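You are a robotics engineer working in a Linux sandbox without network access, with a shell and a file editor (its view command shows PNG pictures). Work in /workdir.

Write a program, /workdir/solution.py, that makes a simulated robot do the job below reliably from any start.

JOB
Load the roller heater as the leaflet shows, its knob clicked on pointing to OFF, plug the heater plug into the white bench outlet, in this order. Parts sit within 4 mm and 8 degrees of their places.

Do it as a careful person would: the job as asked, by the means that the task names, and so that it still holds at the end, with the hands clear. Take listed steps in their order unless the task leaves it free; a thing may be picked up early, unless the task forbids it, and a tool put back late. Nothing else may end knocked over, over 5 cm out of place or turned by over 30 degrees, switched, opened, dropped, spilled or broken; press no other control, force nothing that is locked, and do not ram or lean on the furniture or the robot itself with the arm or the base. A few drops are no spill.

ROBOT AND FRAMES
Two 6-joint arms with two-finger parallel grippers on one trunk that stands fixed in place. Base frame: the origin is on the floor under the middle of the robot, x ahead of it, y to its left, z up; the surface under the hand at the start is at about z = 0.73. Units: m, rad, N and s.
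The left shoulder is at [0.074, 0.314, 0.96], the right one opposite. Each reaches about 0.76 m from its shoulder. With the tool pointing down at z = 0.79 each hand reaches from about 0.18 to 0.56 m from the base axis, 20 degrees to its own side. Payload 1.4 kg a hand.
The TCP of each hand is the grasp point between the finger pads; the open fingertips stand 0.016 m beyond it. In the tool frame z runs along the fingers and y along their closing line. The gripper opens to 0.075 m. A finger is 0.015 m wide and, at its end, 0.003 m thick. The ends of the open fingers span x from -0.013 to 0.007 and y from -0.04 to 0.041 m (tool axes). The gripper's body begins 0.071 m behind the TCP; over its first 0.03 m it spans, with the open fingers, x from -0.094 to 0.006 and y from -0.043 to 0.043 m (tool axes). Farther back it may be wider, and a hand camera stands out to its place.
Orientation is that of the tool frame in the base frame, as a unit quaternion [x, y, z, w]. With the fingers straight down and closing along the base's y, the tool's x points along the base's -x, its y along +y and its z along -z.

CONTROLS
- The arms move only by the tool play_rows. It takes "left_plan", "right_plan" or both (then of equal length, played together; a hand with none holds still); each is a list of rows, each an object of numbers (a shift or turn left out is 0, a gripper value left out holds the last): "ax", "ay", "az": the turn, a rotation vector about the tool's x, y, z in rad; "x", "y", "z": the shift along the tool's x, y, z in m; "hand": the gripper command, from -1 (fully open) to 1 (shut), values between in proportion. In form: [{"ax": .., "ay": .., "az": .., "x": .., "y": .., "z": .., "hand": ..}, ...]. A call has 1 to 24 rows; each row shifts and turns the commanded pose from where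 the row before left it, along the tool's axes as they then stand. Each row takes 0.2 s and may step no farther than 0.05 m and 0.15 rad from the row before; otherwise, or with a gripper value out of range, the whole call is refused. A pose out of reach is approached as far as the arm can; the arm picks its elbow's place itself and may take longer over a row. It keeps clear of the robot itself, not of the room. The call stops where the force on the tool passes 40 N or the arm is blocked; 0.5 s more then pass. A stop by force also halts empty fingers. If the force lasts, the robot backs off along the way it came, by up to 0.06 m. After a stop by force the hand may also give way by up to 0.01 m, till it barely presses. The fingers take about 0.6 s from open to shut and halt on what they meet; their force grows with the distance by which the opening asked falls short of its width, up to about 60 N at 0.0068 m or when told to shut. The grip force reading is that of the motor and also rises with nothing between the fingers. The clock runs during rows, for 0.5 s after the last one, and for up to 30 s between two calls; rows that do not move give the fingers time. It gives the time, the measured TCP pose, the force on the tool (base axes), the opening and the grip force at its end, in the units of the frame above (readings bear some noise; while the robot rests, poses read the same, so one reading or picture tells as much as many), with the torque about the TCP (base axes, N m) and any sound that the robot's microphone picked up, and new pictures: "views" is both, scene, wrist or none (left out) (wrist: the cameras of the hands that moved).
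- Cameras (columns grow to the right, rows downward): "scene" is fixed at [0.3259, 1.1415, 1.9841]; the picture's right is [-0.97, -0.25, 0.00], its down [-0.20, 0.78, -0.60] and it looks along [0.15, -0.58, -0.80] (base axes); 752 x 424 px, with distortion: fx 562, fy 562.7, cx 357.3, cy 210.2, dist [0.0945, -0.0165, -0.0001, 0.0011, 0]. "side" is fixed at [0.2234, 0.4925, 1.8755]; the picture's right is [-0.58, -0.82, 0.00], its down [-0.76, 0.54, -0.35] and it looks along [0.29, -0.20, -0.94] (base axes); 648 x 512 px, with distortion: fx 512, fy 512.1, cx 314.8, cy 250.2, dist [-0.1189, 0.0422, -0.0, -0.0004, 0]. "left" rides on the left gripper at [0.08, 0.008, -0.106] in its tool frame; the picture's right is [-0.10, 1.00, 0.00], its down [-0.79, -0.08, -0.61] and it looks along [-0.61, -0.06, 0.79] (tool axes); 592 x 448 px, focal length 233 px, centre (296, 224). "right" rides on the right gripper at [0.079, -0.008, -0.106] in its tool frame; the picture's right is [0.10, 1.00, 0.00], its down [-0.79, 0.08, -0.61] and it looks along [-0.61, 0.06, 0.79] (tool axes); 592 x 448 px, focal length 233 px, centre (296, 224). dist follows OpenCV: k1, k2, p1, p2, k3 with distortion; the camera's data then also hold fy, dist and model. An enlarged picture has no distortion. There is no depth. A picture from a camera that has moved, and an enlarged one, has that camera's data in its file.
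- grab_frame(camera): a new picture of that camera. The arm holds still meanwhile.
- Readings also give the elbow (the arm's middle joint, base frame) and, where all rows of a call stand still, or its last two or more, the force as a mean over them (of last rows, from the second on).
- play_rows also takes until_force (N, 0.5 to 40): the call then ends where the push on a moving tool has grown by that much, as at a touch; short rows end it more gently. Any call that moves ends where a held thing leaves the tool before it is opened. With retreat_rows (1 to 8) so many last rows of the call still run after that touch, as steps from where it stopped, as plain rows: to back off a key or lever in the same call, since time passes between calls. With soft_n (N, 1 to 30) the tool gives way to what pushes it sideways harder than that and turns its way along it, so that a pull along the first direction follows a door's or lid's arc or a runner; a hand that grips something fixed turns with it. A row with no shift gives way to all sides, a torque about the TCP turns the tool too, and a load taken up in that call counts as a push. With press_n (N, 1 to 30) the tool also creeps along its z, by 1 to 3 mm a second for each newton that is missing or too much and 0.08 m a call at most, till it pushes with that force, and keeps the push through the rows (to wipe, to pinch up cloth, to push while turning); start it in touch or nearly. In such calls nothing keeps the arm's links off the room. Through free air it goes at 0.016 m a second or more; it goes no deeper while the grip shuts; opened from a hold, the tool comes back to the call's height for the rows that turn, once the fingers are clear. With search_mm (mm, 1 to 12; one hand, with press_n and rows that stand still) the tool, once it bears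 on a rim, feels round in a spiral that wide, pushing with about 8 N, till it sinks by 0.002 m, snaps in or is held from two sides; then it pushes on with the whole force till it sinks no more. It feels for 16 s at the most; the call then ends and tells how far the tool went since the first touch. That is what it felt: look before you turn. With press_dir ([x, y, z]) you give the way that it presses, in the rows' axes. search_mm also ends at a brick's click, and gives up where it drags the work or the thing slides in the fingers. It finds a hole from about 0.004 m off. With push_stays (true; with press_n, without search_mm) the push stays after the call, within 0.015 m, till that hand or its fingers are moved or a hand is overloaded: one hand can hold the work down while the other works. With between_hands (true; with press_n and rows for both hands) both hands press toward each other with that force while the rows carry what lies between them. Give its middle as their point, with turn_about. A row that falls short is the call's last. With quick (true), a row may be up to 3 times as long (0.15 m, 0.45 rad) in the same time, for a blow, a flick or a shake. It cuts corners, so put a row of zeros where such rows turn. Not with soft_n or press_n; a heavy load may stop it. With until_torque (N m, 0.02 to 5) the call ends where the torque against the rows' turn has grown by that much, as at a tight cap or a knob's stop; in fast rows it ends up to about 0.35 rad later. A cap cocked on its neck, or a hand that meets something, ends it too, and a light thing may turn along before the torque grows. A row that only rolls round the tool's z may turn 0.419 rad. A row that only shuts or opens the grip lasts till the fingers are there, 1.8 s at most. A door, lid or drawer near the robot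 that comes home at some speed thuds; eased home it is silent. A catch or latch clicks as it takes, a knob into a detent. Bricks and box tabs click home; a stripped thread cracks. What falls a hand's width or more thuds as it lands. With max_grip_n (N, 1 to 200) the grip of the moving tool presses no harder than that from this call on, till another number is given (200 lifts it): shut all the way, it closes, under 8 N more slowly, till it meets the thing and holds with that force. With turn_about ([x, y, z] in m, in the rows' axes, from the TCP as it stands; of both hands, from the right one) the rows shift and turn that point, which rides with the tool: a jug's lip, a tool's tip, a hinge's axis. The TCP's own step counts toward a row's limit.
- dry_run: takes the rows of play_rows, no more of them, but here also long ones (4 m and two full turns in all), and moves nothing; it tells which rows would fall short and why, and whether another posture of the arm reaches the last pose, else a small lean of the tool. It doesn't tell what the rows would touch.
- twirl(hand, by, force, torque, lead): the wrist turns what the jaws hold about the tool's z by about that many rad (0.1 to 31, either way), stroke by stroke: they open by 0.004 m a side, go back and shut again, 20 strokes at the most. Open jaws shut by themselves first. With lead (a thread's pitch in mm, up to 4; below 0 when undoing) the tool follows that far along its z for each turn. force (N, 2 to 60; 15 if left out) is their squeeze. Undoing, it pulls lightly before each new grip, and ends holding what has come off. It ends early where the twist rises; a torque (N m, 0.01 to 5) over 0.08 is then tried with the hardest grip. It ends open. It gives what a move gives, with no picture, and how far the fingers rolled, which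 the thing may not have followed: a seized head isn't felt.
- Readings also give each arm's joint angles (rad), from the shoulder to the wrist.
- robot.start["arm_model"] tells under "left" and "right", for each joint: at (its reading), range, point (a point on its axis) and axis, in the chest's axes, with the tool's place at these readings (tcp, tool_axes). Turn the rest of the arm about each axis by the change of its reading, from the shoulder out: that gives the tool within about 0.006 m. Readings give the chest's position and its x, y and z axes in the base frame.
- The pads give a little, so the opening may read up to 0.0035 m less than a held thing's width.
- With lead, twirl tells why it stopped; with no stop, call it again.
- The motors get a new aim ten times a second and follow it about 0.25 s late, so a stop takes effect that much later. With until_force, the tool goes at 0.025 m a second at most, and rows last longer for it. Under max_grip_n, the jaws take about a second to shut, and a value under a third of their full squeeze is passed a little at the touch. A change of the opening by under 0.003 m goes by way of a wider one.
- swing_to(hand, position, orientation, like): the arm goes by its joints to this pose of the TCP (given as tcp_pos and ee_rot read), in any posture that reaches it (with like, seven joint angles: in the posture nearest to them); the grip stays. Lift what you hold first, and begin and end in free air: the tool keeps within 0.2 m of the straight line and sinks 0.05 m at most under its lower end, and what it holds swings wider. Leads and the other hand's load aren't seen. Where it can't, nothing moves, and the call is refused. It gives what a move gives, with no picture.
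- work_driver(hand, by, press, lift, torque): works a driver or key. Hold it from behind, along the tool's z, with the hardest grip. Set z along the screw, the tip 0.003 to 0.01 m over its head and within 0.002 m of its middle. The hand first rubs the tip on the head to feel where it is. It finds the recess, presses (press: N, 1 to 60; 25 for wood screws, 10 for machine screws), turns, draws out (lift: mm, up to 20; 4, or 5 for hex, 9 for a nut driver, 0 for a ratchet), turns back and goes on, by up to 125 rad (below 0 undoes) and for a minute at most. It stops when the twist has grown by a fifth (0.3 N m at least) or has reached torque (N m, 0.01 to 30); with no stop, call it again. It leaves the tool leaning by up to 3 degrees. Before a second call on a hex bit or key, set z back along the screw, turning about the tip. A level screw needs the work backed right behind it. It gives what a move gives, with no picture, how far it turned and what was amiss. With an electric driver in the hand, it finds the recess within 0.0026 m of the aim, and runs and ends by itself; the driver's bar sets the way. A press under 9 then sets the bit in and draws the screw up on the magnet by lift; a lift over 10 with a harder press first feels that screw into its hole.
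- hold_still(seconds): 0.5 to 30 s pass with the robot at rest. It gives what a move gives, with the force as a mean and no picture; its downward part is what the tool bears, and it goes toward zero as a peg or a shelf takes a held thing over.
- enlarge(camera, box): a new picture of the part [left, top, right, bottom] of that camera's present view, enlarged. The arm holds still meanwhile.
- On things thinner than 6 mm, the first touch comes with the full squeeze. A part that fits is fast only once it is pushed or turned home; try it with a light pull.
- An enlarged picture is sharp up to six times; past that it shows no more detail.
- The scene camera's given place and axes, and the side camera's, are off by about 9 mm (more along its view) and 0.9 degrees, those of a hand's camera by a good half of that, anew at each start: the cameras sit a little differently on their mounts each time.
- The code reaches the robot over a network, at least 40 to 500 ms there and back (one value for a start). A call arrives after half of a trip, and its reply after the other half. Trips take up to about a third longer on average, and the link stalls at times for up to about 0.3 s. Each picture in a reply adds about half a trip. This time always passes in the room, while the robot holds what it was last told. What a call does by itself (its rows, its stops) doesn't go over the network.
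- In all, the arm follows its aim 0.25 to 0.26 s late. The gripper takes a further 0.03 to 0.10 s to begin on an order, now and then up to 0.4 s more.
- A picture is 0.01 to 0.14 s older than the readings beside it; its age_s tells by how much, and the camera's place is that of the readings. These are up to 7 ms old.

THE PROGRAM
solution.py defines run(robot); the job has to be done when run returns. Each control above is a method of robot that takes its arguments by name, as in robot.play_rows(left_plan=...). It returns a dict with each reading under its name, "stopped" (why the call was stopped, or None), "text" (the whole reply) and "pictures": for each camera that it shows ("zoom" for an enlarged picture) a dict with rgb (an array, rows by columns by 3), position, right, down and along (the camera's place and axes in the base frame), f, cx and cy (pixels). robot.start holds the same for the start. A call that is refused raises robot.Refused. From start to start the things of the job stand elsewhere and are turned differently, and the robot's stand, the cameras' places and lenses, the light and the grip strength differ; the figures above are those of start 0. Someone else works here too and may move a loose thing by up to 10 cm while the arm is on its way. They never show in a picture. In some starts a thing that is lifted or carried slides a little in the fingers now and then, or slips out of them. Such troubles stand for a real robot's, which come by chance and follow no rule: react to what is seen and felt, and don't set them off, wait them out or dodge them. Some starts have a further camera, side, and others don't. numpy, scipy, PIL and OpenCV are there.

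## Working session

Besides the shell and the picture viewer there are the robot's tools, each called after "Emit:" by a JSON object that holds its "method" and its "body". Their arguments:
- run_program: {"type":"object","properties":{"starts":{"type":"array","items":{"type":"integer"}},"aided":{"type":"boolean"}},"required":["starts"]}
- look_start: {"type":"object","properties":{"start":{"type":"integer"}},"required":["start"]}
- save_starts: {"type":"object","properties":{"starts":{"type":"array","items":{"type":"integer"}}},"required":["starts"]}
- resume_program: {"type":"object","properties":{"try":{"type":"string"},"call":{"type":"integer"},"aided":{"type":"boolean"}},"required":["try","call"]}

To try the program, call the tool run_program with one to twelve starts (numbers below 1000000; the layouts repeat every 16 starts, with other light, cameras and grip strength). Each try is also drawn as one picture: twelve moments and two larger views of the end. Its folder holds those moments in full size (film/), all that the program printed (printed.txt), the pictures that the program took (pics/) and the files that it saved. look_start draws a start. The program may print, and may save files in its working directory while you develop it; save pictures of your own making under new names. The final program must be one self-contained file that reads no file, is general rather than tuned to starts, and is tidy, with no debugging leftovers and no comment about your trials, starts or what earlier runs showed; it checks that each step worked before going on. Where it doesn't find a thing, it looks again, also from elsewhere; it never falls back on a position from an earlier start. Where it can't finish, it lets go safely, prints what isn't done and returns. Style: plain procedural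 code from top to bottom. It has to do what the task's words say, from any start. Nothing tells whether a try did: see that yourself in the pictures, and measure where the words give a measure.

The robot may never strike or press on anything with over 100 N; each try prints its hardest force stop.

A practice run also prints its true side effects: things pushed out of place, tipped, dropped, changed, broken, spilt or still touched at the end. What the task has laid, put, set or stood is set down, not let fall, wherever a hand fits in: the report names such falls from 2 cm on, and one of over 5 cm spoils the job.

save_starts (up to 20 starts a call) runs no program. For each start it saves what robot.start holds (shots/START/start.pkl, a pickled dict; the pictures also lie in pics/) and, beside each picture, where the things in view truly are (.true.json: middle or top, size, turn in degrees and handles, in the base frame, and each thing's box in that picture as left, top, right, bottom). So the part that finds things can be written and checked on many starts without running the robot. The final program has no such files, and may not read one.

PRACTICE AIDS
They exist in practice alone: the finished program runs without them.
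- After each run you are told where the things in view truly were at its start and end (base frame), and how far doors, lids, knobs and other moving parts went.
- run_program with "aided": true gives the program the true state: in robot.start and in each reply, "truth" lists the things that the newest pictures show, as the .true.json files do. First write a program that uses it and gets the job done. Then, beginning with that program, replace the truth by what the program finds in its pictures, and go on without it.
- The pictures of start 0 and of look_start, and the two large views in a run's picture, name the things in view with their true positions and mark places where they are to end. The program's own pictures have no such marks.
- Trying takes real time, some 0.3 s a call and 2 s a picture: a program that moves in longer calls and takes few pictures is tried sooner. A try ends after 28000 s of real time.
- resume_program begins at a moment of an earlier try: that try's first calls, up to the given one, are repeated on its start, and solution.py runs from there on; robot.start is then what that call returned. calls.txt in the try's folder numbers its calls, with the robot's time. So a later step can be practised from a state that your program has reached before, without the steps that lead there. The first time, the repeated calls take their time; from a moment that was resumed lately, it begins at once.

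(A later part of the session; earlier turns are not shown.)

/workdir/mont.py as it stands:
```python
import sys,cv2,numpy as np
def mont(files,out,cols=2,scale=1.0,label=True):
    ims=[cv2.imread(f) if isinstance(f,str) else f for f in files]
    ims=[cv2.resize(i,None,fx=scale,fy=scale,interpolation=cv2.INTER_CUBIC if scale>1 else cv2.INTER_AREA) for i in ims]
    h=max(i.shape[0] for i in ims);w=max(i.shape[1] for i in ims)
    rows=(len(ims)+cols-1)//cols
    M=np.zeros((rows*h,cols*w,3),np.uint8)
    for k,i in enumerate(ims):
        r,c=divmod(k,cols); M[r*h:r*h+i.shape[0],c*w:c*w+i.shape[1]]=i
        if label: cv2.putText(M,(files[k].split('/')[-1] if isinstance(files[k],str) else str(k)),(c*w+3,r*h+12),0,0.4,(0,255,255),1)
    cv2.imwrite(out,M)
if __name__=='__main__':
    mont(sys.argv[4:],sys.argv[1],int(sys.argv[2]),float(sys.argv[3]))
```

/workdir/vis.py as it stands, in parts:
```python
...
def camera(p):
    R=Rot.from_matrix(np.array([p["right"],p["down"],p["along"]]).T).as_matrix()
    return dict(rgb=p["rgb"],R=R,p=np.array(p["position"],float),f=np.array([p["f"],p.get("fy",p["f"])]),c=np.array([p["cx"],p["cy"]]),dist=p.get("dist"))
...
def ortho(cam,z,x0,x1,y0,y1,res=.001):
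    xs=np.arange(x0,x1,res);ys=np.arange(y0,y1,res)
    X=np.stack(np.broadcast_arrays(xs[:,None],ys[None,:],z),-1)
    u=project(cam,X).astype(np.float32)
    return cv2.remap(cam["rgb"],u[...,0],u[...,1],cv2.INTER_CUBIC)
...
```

```bash
cd /workdir; cat lib0.py dev.py exp.py; cat t4.py
```

```text
import pickle
LOG=[]
class S: pass
def pose_of(r,h): return np.array(r[h+"_tcp_pos"]),Rot.from_quat(r[h+"_ee_rot"]).as_matrix()
def init(robot):
    S.robot=robot; S.cmd={h:pose_of(robot.start,h) for h in("left","right")}; S.last=robot.start
def rows_to(h,p,R,step=.04,astep=.12,hand=None):
    p0,R0=S.cmd[h]; w=rotvec(R0.T@R); d=np.array(p)-p0
    n=int(max(1,np.ceil(np.linalg.norm(d)/step),np.ceil(np.linalg.norm(w)/astep)))
    rows=[];Rk=R0
    for k in range(n):
        t=Rk.T@d/n
        rows.append(dict(x=t[0],y=t[1],z=t[2],ax=w[0]/n,ay=w[1]/n,az=w[2]/n))
        if hand is not None: rows[-1]["hand"]=hand
        Rk=Rk@rodr(w/n)
    return [{k:float(v) for k,v in r.items()} for r in rows]
def go(h,p,R=None,tag="",step=.04,hand=None,**kw):
    if R is None: R=S.cmd[h][1]
    rows=rows_to(h,p,R,step,hand=hand)
    while rows:
        r=S.robot.play_rows(**{h+"_plan":rows[:24]},**kw); rows=rows[24:]
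    S.cmd[h]=(np.array(p,float),R); S.last=r
    pm,Rm=pose_of(r,h)
    say(tag,h,"t",r["time_s"],"cmd",np.round(p,4),"err mm",np.round((pm-p)*1e3,1),"deg",np.round(np.degrees(rotvec(Rm@R.T)),2),"F",r[h+"_wrist_force"],"gap",r[h+"_finger_gap"],r["stopped"])
    LOG.append(dict(tag=tag,hand=h,cmd=S.cmd[h],r=r))
    return r
def snap(cam,box=None,tag=""):
    r=S.robot.enlarge(camera=cam,box=box) if box else S.robot.grab_frame(camera=cam)
    LOG.append(dict(tag=tag,cam=cam,box=box,r=r,state=S.last))
    return r["pictures"]["zoom" if box else cam]
def save(): pickle.dump(LOG,open("log.pkl","wb"))
def proj(p,X):
    d=np.array(X)-p["position"]; z=d@p["along"]
    return np.array([p["cx"]+p["f"]*(d@p["right"])/z,p["cy"]+p["f"]*(d@p["down"])/z]),z
def zoom_at(cam,X,s,p=None,tag=""):
    p=p or S.robot.start["pictures"][cam]
    u,z=proj(p,X); h=s*p["f"]/z; H,W=p["rgb"].shape[:2]
    return snap(cam,[int(max(0,u[0]-h)),int(max(0,u[1]-h*H/W)),int(min(W,u[0]+h)),int(min(H,u[1]+h*H/W))],tag)
D=np.radians

def say(*a):
    with open("log.txt","a") as f: print(*a,file=f)
def ok(h,p,R,m=.012):
    s=ik(h,p,R)
    if s is None: return False
    q,mm=s
    return mm>m and -1.4<q[1]<1.95 and .2<q[2]<3.0 and abs(q[3])<1.46 and abs(q[4])<1.46 and abs(q[5])<1.98
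def path_ok(h,p,R,frm=None):
    p0,R0=frm or S.cmd[h]; w=rotvec(R0.T@R)
    return all(ok(h,p0+(np.array(p)-p0)*t,R0@rodr(w*t),.008) for t in np.linspace(.1,1,10))
import pickle,json,glob,sys
for f in ("kin.py","vis.py"): exec(open("/workdir/"+f).read())
from mont import mont
np.set_printoptions(precision=4,suppress=True,linewidth=200)
TR=pickle.load(open('/workdir/truth.pkl','rb'))
def loadlog(d): return pickle.load(open(d+'/log.pkl','rb'))
def save(f,rgb): cv2.imwrite(f,rgb[...,::-1])
def loadpic(f):
    j=json.load(open(f.replace('.png','.json')));j["rgb"]=cv2.imread(f)[...,::-1].copy();return camera(j)
def draw(cam,model,pose,scale=2,img=None,col=(0,255,0)):
    im=cv2.resize(cam["rgb"][...,::-1],None,fx=scale,fy=scale,interpolation=cv2.INTER_CUBIC) if img is None else img
    E=model((cam["p"]-pose[0])@pose[1]);u,t,n,g=in_image(cam,E,pose)
    for a,b in zip(u[g],t[g]):
        a=(a+.5)*scale-.5
        cv2.line(im,tuple(((a-b*1.5)*16).astype(int)),tuple(((a+b*1.5)*16).astype(int)),col,1,cv2.LINE_AA,4)
    return im
def shape_ba(groups,make,H,names,iters=((6,2),(4,2),(3,2),(2,2)),least=2.5,sig=.003,log=True):
    """groups: dicts with cams, pose, sigma, optional w; make(H,occl)->model"""
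    H=dict(H)
    for reach,rep in iters:
      for _ in range(rep):
        M=make(H,True);M0=make(H,False);Ms=[make({**H,k:H[k]+1e-5},False) for k in names]
        As=np.eye(len(names))/sig**2;bs=np.zeros(len(names));shs=[]
        for g in groups:
            pose,sh,n,A=fit_edges(g['cams'],M,g['pose'],g['sigma'],(reach,),least);g['pose']=pose;shs.append(sh);g['sh']=sh
            J=[];r=[];w=[]
            for cam in g['cams']:
                eye=(cam['p']-pose[0])@pose[1];E=M0(eye);V=M(eye)
                vs={tuple(x) for x in V[:,:3].round(7)};vis=np.array([tuple(x) in vs for x in E[:,:3].round(7)])
                u,t,n,good=in_image(cam,E,pose);good&=vis
                if not good.any(): continue
                E,u,t,n=E[good],u[good],t[good],n[good];off,gg=seek(cam,u,t,n,E[:,9],reach)
                L=E[:,:3]@pose[1].T;X=L+pose[0]
                G=np.stack([((project(cam,X+1e-5*e)-u)*n).sum(1)/1e-5 for e in np.eye(3)],1)
                Js=np.stack([(G*((m(eye)[good,:3]-E[:,:3])@pose[1].T)).sum(1)/1e-5 for m in Ms],1);Js[np.abs(Js)>2e4]=0
                s=max(.5,reach/3);J.append(np.hstack([G,np.cross(L,G),Js]));r.append(off);w.append(g.get('w',1)*np.clip((gg-least)/(3*least),0,1)/(1+(off/s)**2)**2/(2*s)**2)
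            if not J: continue
            J,r,w=np.vstack(J),np.concatenate(r),np.concatenate(w)
            A=J.T@(J*w[:,None]);b=J.T@(w*r);A[:6,:6]+=np.diag(1/np.array(g['sigma'])**2)
            K=np.linalg.solve(A[:6,:6],A[:6,6:]);As+=A[6:,6:]-A[6:,:6]@K;bs+=b[6:]-K.T@b[:6]
        d=np.linalg.solve(As,bs)
        for k,v in zip(names,d): H[k]+=v
      if log: print(reach,np.mean(shs).round(3),{k:round(float(H[k])*1e3,2) for k in names})
    return H
def run(robot):
    init(robot)
    park={"left":[.25,.52,.98],"right":[.25,-.45,.98]}
    for h in park: go(h,park[h],toolR(0,0))
    for h,y in (("left",.15),("right",-.25)):
        go(h,[.5,y,1.03],toolR(0,D(62)))
        snap(h,tag="fing"); snap(h,[111,150,481,430],tag="fing")
        go(h,[.5,y,1.03],hand=0);go(h,[.5,y,1.03])
        snap(h,[148,150,444,374],tag="fing")
        go(h,park[h],toolR(0,0),hand=-1)
    save()
exec(open('dev.py').read())
D=pickle.load(open('cal2.pkl','rb'))
def torque(p,R,P,X):
    ms=[(1.2,(P[1]+P[2])/2,1),(1.0,(P[2]+P[3])/2,2),(.45,P[4]*.5+P[3]*.5,3),(.4,P[5],4),(.7,p-.1*R[:,2]-.04*R[:,0],5)]
    return np.array([sum(np.cross(c-P[i],[0,0,-9.81*m])@X[i] for m,c,l in ms if l>=i) for i in range(6)])
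def run(s,h,use,show=False):
    d=D[s];st=pickle.load(open(f'shots/{s}/start.pkl','rb'));A=make_arm(st,h);hp,hR=d['pose']
    V=[v for v in d['v'] if v['h']==h and v['sh']>.7]
    pre=[]
    for v in V:
        p,R,P,X=fk(A,v['q'],True);pre.append((P,X,torque(p,R,P,X)))
    def pred(x,v,P,X,tau):
        dq=x[:6]+x[12:18]*tau*use[0]+x[18:24]*np.tanh(tau/.05)*use[1]
        p,R=v['cp']+v['cR']@x[6:9],v['cR']@rodr(x[9:12])
        for i in range(5,-1,-1):
            Q=rodr(X[i]*dq[i]);p=P[i]+Q@(p-P[i]);R=Q@R
        return p,R
    def errs(x):
        out=[]
        for v,(P,X,tau) in zip(V,pre):
            p,R=pred(x,v,P,X,tau);Q=v['cR']@R.T
            h2=(hp+x[24:27]*use[2],rodr([0,0,x[27]*use[2]])@hR)
            out.append(np.r_[v['cp']+Q@(h2[0]-p)-v['pose'][0],rotvec(Q@h2[1]@v['pose'][1].T)])
        return np.array(out)
    Ls=[np.linalg.cholesky(np.linalg.inv(np.linalg.inv(v['A'])+np.diag([.0004]*3+[.001]*3)**2)).T for v in V]
    sg=np.r_[[.04]*6,[.004]*3,[.006]*3,[.01]*6,[.01]*6,[.002]*3,.004]
    r=least_squares(lambda x:np.r_[np.concatenate([L@e for L,e in zip(Ls,errs(x))]),x/sg],np.zeros(28),x_scale=sg,max_nfev=4)
    e=errs(r.x);x=r.x
    print(s,h,use,'rms mm',(np.sqrt((e[:,:3]**2).mean(0))*1e3).round(2),'deg',np.degrees(np.sqrt((e[:,3:]**2).mean(0))).round(2))
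    if show: print('   off',np.degrees(x[:6]).round(2),'he',(x[6:9]*1e3).round(1),np.degrees(x[9:12]).round(2),'c',np.degrees(x[12:18]).round(2),'b',np.degrees(x[18:24]).round(2),(x[24:]*1e3).round(1))
for s in D:
    for h in('left','right'):
        run(s,h,(0,0,0));run(s,h,(1,1,1),True)
```

View /workdir/start0/pics/000_side.png

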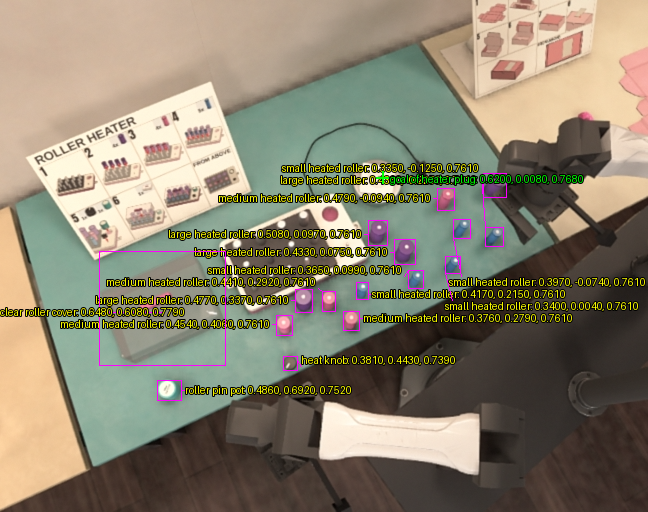

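View /workdir/start0/pics/000_scene.png

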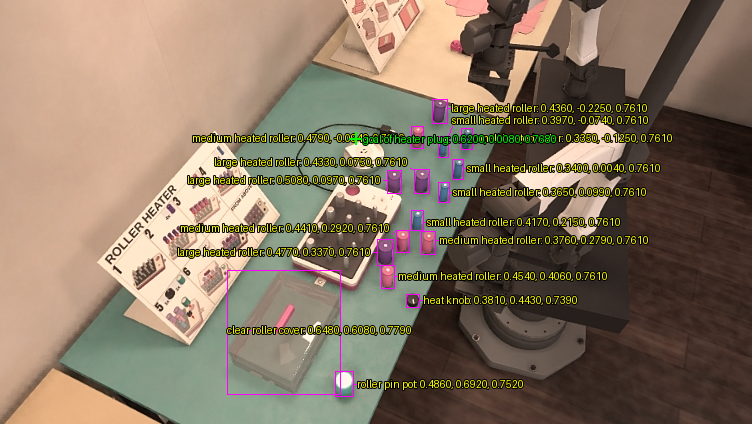

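```bash
cd /workdir; cat t1.py; cat mont.py; ls runs tmp; ls runs/004_start0 runs/004_start0/pics; python3 -c "
import pickle
T=pickle.load(open('truth.pkl','rb'));print(T[0][:3]); print([t for t in T[0] if 'roller' not in t['name']])"
```

```text
exec(open('dev.py').read());exec(open('hm.py').read())
def fixcam(c,s):
    dots=np.array([t['centre'][:2]+[.792] for t in TR[s] if 'heated' in t['name']])
    g=c['rgb'].min(2).astype(np.float32); g=cv2.GaussianBlur(g,(0,0),1.5)-cv2.GaussianBlur(g,(0,0),5)
    u=project(c,dots);H,W=g.shape
    ins=(u[:,0]>25)&(u[:,0]<W-25)&(u[:,1]>25)&(u[:,1]<H-25);u=u[ins];dots=dots[ins]
    sc=sum(np.minimum(cv2.getRectSubPix(g,(51,51),tuple(map(float,p))),25) for p in u); sc=cv2.GaussianBlur(sc,(0,0),1); j=np.unravel_index(sc.argmax(),sc.shape); u=u+[j[1]-25,j[0]-25]
    for it in range(3):
        U=[]
        for p in u:
            w=np.maximum(cv2.getRectSubPix(g,(11,11),tuple(map(float,p)))-5,1e-3)**2; yy,xx=np.mgrid[-5:6,-5:6]
            U.append(p+[(w*xx).sum()/w.sum(),(w*yy).sum()/w.sum()])
        u=np.array(U)
    r=least_squares(lambda v:np.r_[(project(moved(c,v),dots)-u).ravel()/.4,v[:3]/.009,v[3:]/.015],np.zeros(6),loss='cauchy')
    return r.x,np.median(np.abs(r.fun[:-6]))
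out={};ims=[]
for s in (1,3,14,7):
    L=[l for l in loadlog(f'runs/006_start{s}') if 'cam' in l]
    cams=[camera(list(l['r']['pictures'].values())[0]) for l in L[:6]]
    fixed=[]
    for k in (0,3):
        v,e=fixcam(cams[k+2],s); print(s,k,v,e); fixed.append(moved(cams[k+1],v))
    M=heater_model(H0); best=(0,)
    for yaw in np.radians([-12,-6,0,6,12]):
        pose,sc=slide(fixed[1],M,(np.array([.57,.32,.73]),rodr([0,0,yaw])),150,step=3)
        if sc>best[0]: best=(sc,pose,yaw)
    pose=(np.r_[best[1][0][:2],.73],rodr([0,0,best[2]]))
    pose,sh,n,A=fit_edges(fixed[1:],M,pose,[.03,.03,1e-5,1e-5,1e-5,.2],(14,10,8,5,3,2))
    pose,sh,n,A=fit_edges(fixed,M,pose,[.03,.03,1e-5,1e-5,1e-5,.2],(5,3,2))
    print(s,best[0],pose[0],np.degrees(rotvec(pose[1])),sh,n)
    views=[]
    for l in L[6:]:
        h=l['cam'];c=camera(l['r']['pictures'][h]); c['mask']=hand_mask(c,pose_of(l['state'],h),.075)
        p2,sc=slide(c,M,pose,30,np.radians([-4,-2,0,2,4]))
        p2,sh,n,A=fit_edges([c],M,p2,[.02]*3+[.06]*3)
        views.append(dict(h=h,cam=c,pose=p2,state=l['state'],sh=sh,n=n)); c.pop('grad')
    print(' '.join('%.2f'%v['sh'] for v in views))
    out[s]=dict(pose=pose,fixed=fixed,views=views)
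    if s==1:
        ims=[draw(fixed[0],M,pose,1.5)]+[draw(v['cam'],M,v['pose'],1.5) for v in (views[0],views[3],views[30])]
for o in out.values():
    for v in o['views']: v['cam'].pop('img')
pickle.dump(out,open('cal.pkl','wb'))
mont(ims,'tmp/a.png',2,.8)
import sys,cv2,numpy as np
def mont(files,out,cols=2,scale=1.0,label=True):
    ims=[cv2.imread(f) if isinstance(f,str) else f for f in files]
    ims=[cv2.resize(i,None,fx=scale,fy=scale,interpolation=cv2.INTER_CUBIC if scale>1 else cv2.INTER_AREA) for i in ims]
    h=max(i.shape[0] for i in ims);w=max(i.shape[1] for i in ims)
    rows=(len(ims)+cols-1)//cols
    M=np.zeros((rows*h,cols*w,3),np.uint8)
    for k,i in enumerate(ims):
        r,c=divmod(k,cols); M[r*h:r*h+i.shape[0],c*w:c*w+i.shape[1]]=i
        if label: cv2.putText(M,(files[k].split('/')[-1] if isinstance(files[k],str) else str(k)),(c*w+3,r*h+12),0,0.4,(0,255,255),1)
    cv2.imwrite(out,M)
if __name__=='__main__':
    mont(sys.argv[4:],sys.argv[1],int(sys.argv[2]),float(sys.argv[3]))
runs:
002_start0
003_start1
004_start0
004_start1
004_start2
004_start3
004_start4
004_start5
004_start6
004_start7
005_start0
006_start1
006_start14
006_start3
006_start7
007_start18
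007_start31
007_start36
007_start41

tmp:
a.png
b.png
runs/004_start0:
calls.txt
film
film.png
pics
printed.txt
solution.py

runs/004_start0/pics:
000_left.json
000_left.png
000_right.json
000_right.png
000_scene.json
000_scene.png
000_side.json
000_side.png
001_zoom.json
001_zoom.png
002_zoom.json
002_zoom.png
003_zoom.json
003_zoom.png
004_zoom.json
004_zoom.png
[{'name': 'large heated roller', 'centre': [0.477, 0.337, 0.761], 'size': [0.038, 0.036, 0.062], 'yaw': -142.0, 'tilt': 0, 'foot_top_z': [0.73, 0.792]}, {'name': 'large heated roller', 'centre': [0.433, 0.075, 0.761], 'size': [0.038, 0.036, 0.062], 'yaw': -24.0, 'tilt': 0, 'foot_top_z': [0.73, 0.792], 'box': [63, 250, 105, 285]}, {'name': 'large heated roller', 'centre': [0.508, 0.097, 0.761], 'size': [0.038, 0.036, 0.062], 'yaw': -69.0, 'tilt': 0, 'foot_top_z': [0.73, 0.792], 'box': [100, 272, 133, 305]}]
[{'name': 'heat knob', 'centre': [0.381, 0.443, 0.739], 'size': [0.03, 0.03, 0.018], 'yaw': 22.0, 'tilt': 0, 'foot_top_z': [0.73, 0.748], 'box': [253, 209, 269, 226]}]
```

```bash
cd /workdir; python3 mont.py tmp/a.png 2 1 runs/004_start0/pics/00[1-4]_zoom.png
```

```text
(no output)
```

View /workdir/tmp/a.png

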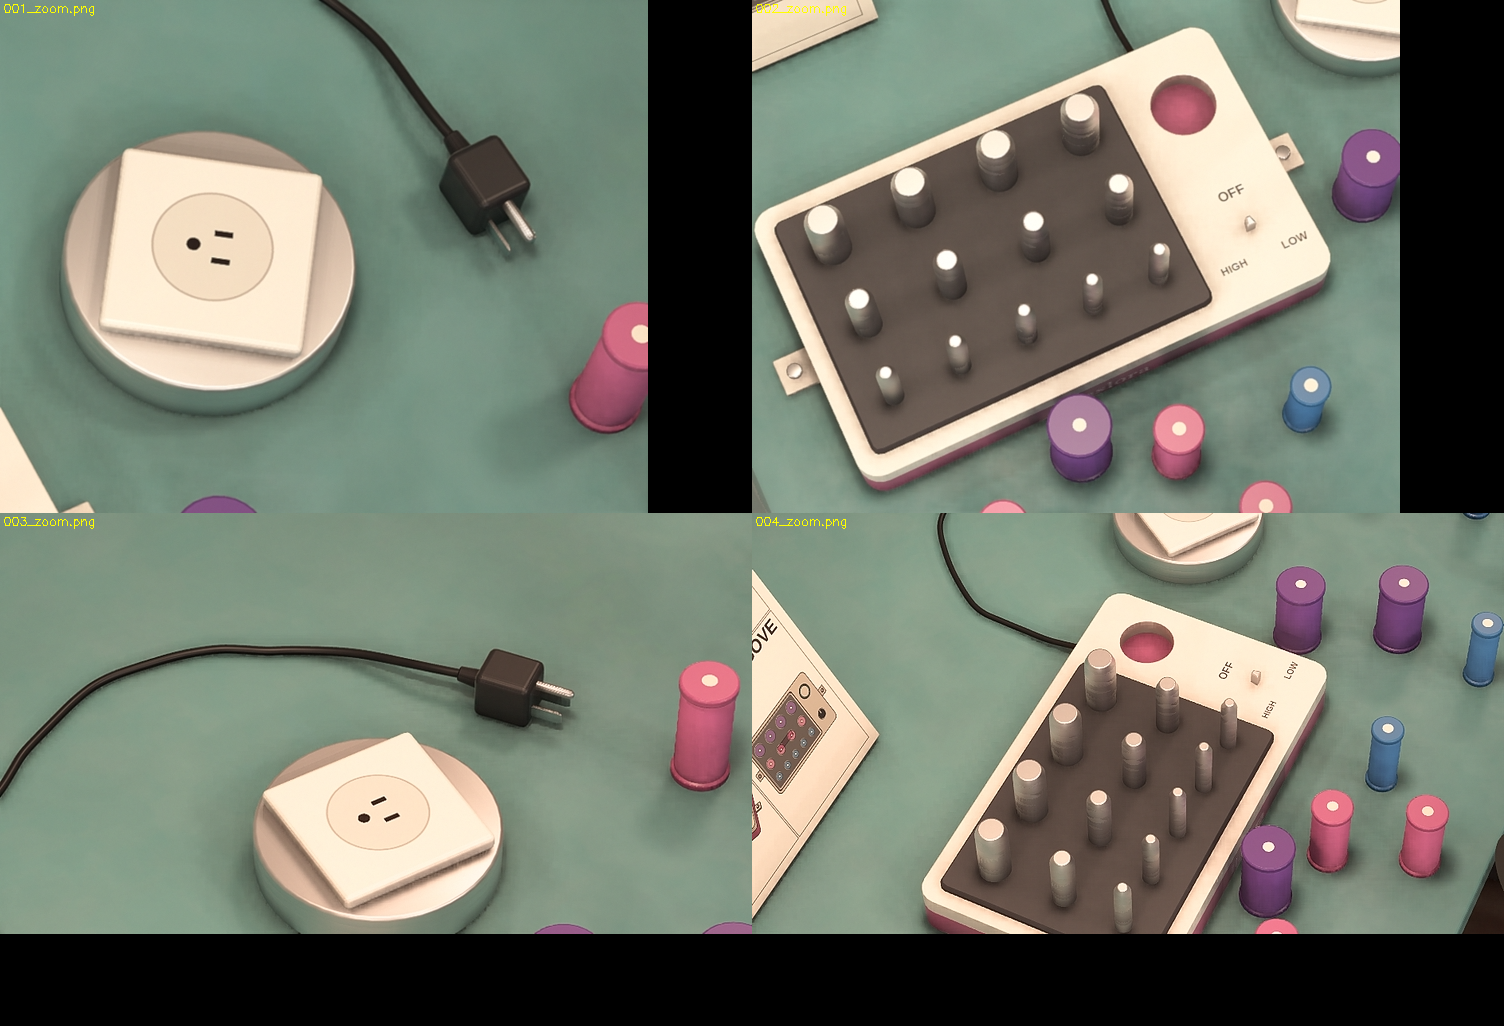

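```bash
cd /workdir; ls runs/005_start0/pics/*.png; python3 mont.py tmp/a.png 3 0.75 $(ls runs/005_start0/pics/*.png | tail -n +5 | head -9)
```

```text
runs/005_start0/pics/000_left.png
runs/005_start0/pics/000_right.png
runs/005_start0/pics/000_scene.png
runs/005_start0/pics/000_side.png
runs/005_start0/pics/008_left.png
runs/005_start0/pics/010_left.png
runs/005_start0/pics/011_zoom.png
runs/005_start0/pics/014_left.png
runs/005_start0/pics/015_zoom.png
runs/005_start0/pics/105_left.png
runs/005_start0/pics/106_zoom.png
runs/005_start0/pics/109_left.png
runs/005_start0/pics/111_zoom.png
runs/005_start0/pics/115_right.png
runs/005_start0/pics/117_right.png
runs/005_start0/pics/118_zoom.png
runs/005_start0/pics/121_right.png
runs/005_start0/pics/122_zoom.png
```

View /workdir/tmp/a.png

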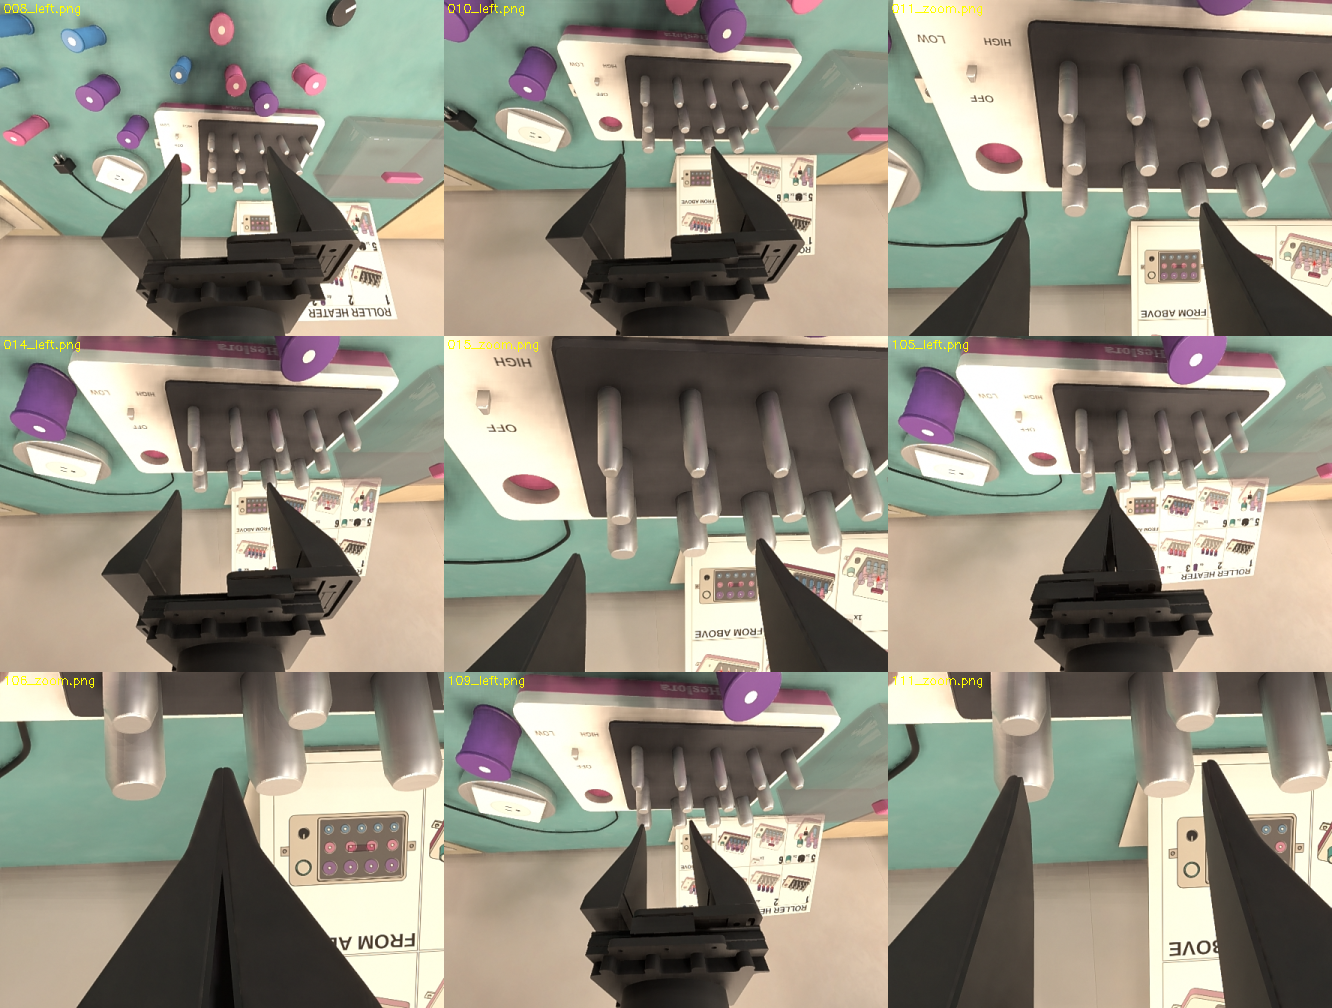

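```bash
cd /workdir; python3 mont.py tmp/a.png 2 1 runs/005_start0/pics/{115_right,117_right,118_zoom,122_zoom}.png; python3 - <<'E'
exec(open('dev.py').read())
ims=[]
for s in (1,4,5,6,8,10,14,15):
    st=pickle.load(open(f'shots/{s}/start.pkl','rb'));c=camera(st['pictures']['side'])
    o=ortho(c,.77,.25,.95,-.35,.95,.003)[::-1,::-1,::-1].copy()
    cv2.putText(o,str(s),(5,20),0,.7,(0,0,255),2);ims.append(o)
mont(ims,'tmp/b.png',3,1.1,False)
E
```

```text
(no output)
```

View /workdir/tmp/a.png

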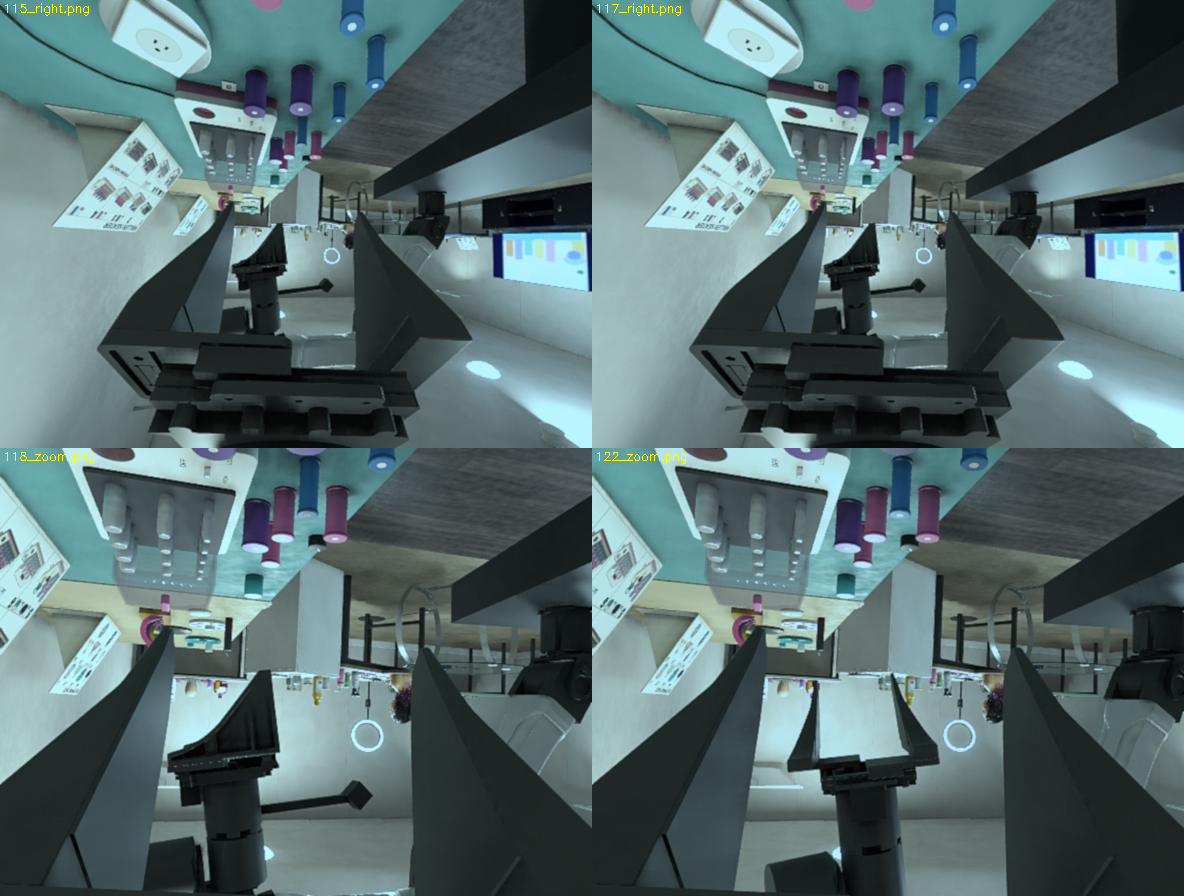

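View /workdir/tmp/b.png

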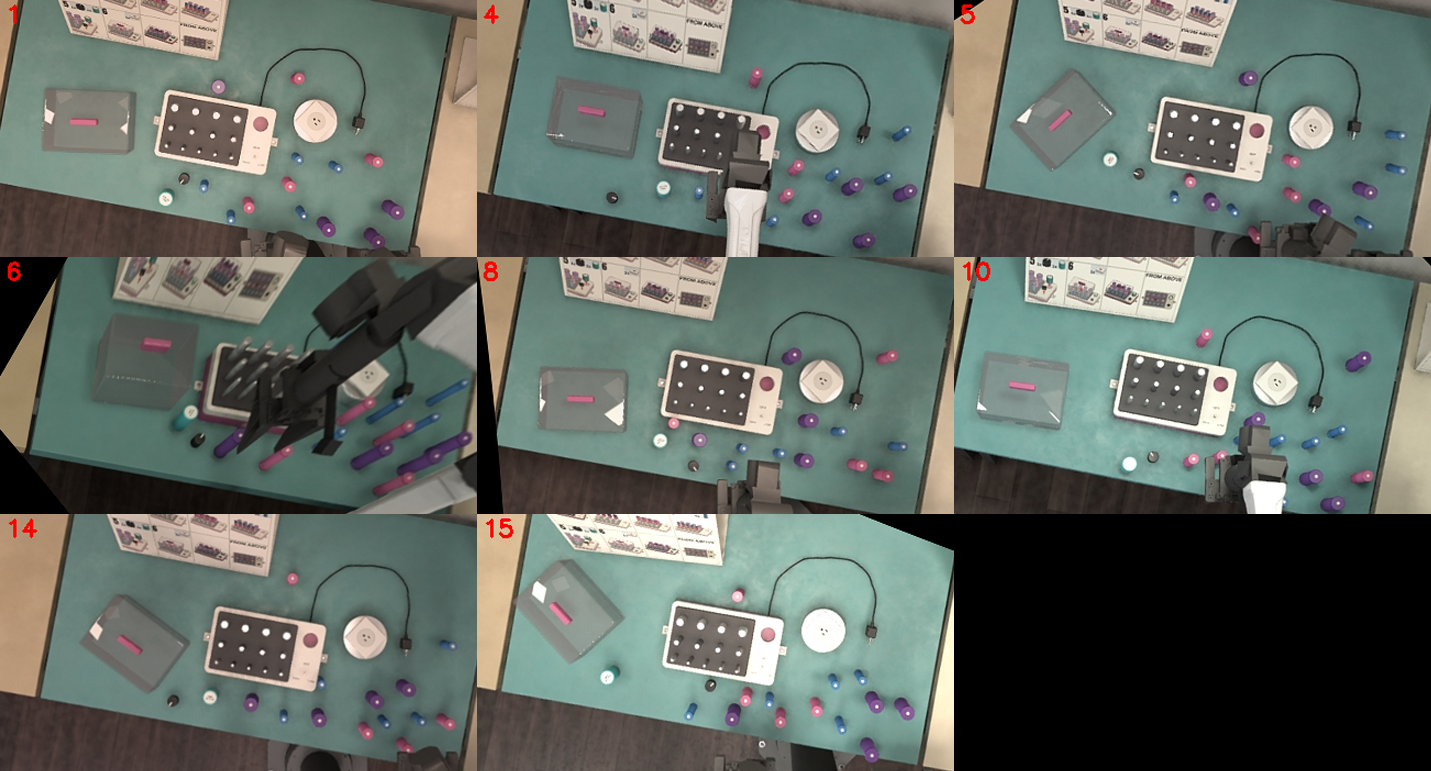

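```bash
cd /workdir; cat t5.py; python3 mont.py tmp/a.png 4 0.6 $(for s in 18 31 36 41; do ls runs/007_start$s/pics/*zoom.png | sed -n '1p;3p'; done); cat runs/007_start18/calls.txt | head -20 | cut -c1-200; python3 -c "
import pickle
st=pickle.load(open('shots/0/start.pkl','rb'));print(st.keys());print({k:v for k,v in st['pictures']['left'].items() if k!='rgb'});print({k:v for k,v in st['pictures']['scene'].items() if k!='rgb'})
print(pickle.load(open('H.pkl','rb')))"
```

```text
exec(open('dev.py').read())
import collections
S=collections.defaultdict(list);B=[]
for s in range(16):
    st=pickle.load(open(f'shots/{s}/start.pkl','rb'))
    for c,p in st['pictures'].items():
        cam=camera(p);o=ortho(cam,.73,.35,.8,-.2,.7,.01).reshape(-1,3).astype(float)
        g=o[(o[:,1]>1.12*o[:,0])&(o[:,1]>50)]
        if len(g)<200: print('few',s,c,len(g));continue
        b=np.median(g,0);B.append(b)
        for t in json.load(open(f'shots/{s}/pics/000_{c}.true.json'))['things']:
            if 'box' not in t: continue
            l,tp,r,bt=t['box'];q=p['rgb'][tp:bt,l:r].astype(float)
            if q.size<200 or 'cover' in t['name']: continue
            h,w=q.shape[:2];q=q[h//4:h-h//4,w//4:w-w//4].reshape(-1,3)
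            m=np.log((np.median(q,0)+2)/(b+2));S[t['name']].append([m[0]-m[1],m[2]-m[1],m[1]])
B=np.array(B);print('bench',np.percentile(B,[0,10,50,90,100],axis=0),np.percentile(np.log(B[:,[0,2]]/B[:,1:2]),[0,10,50,90,100],axis=0))
for k,v in S.items(): print(k,len(v),np.percentile(v,[10,30,50,70,90],axis=0).T.round(2).tolist())
1 3.1 s play_rows
2 5.3 s play_rows
3 8.4 s play_rows
4 8.5 s grab_frame
5 8.7 s enlarge
6 9.8 s play_rows
7 10.7 s play_rows
8 10.8 s enlarge
9 13.9 s play_rows
10 16.6 s play_rows
11 16.7 s grab_frame
12 16.9 s enlarge
13 18.1 s play_rows
14 19.0 s play_rows
15 19.1 s enlarge
16 21.9 s play_rows
dict_keys(['stopped', 'text', 'time_s', 'left_tcp_pos', 'left_ee_rot', 'left_wrist_force', 'left_moment', 'left_finger_gap', 'left_grasp_force', 'left_joint angles', 'left_elbow', 'right_tcp_pos', 'right_ee_rot', 'right_wrist_force', 'right_moment', 'right_finger_gap', 'right_grasp_force', 'right_joint angles', 'right_elbow', 'chest position', 'chest axes', 'pictures', 'arm_model'])
{'position': array([0.1339, 0.5114, 1.0948]), 'right': array([ 0.0915,  0.9957, -0.0134]), 'down': array([ 0.797 , -0.0652,  0.6004]), 'along': array([ 0.597 , -0.0656, -0.7996]), 'f': 233.1, 'cx': 296.0, 'cy': 224.0, 'age_s': 0.037}
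{'position': array([0.3259, 1.1415, 1.9841]), 'right': array([-0.9692, -0.2462,  0.    ]), 'down': array([-0.1976,  0.7778, -0.5966]), 'along': array([ 0.1469, -0.5782, -0.8025]), 'f': 562.0, 'cx': 357.3, 'cy': 210.2, 'fy': 562.7, 'dist': array([ 0.0945, -0.0165, -0.0001,  0.0011,  0.    ]), 'model': 'radial', 'age_s': 0.017}
{'px': 0.0799, 'py': 0.1109, 'zp': 0.04, 'zb': 0.0362, 'zm': 0.0216, 'bx': 0.092, 'by0': -0.188, 'by1': 0.122, 'hx': 0.045, 'hy': -0.151, 'hr': 0.0205, 'x0': 0.049, 'x1': -0.005, 'x2': -0.052, 's0': 0.055, 's1': 0.055, 's2': 0.043, 'r0': 0.0115, 'r1': 0.0085, 'r2': 0.006, 't0': 0.0089, 't1': 0.006, 't2': 0.0035, 'zt': 0.0895}
```

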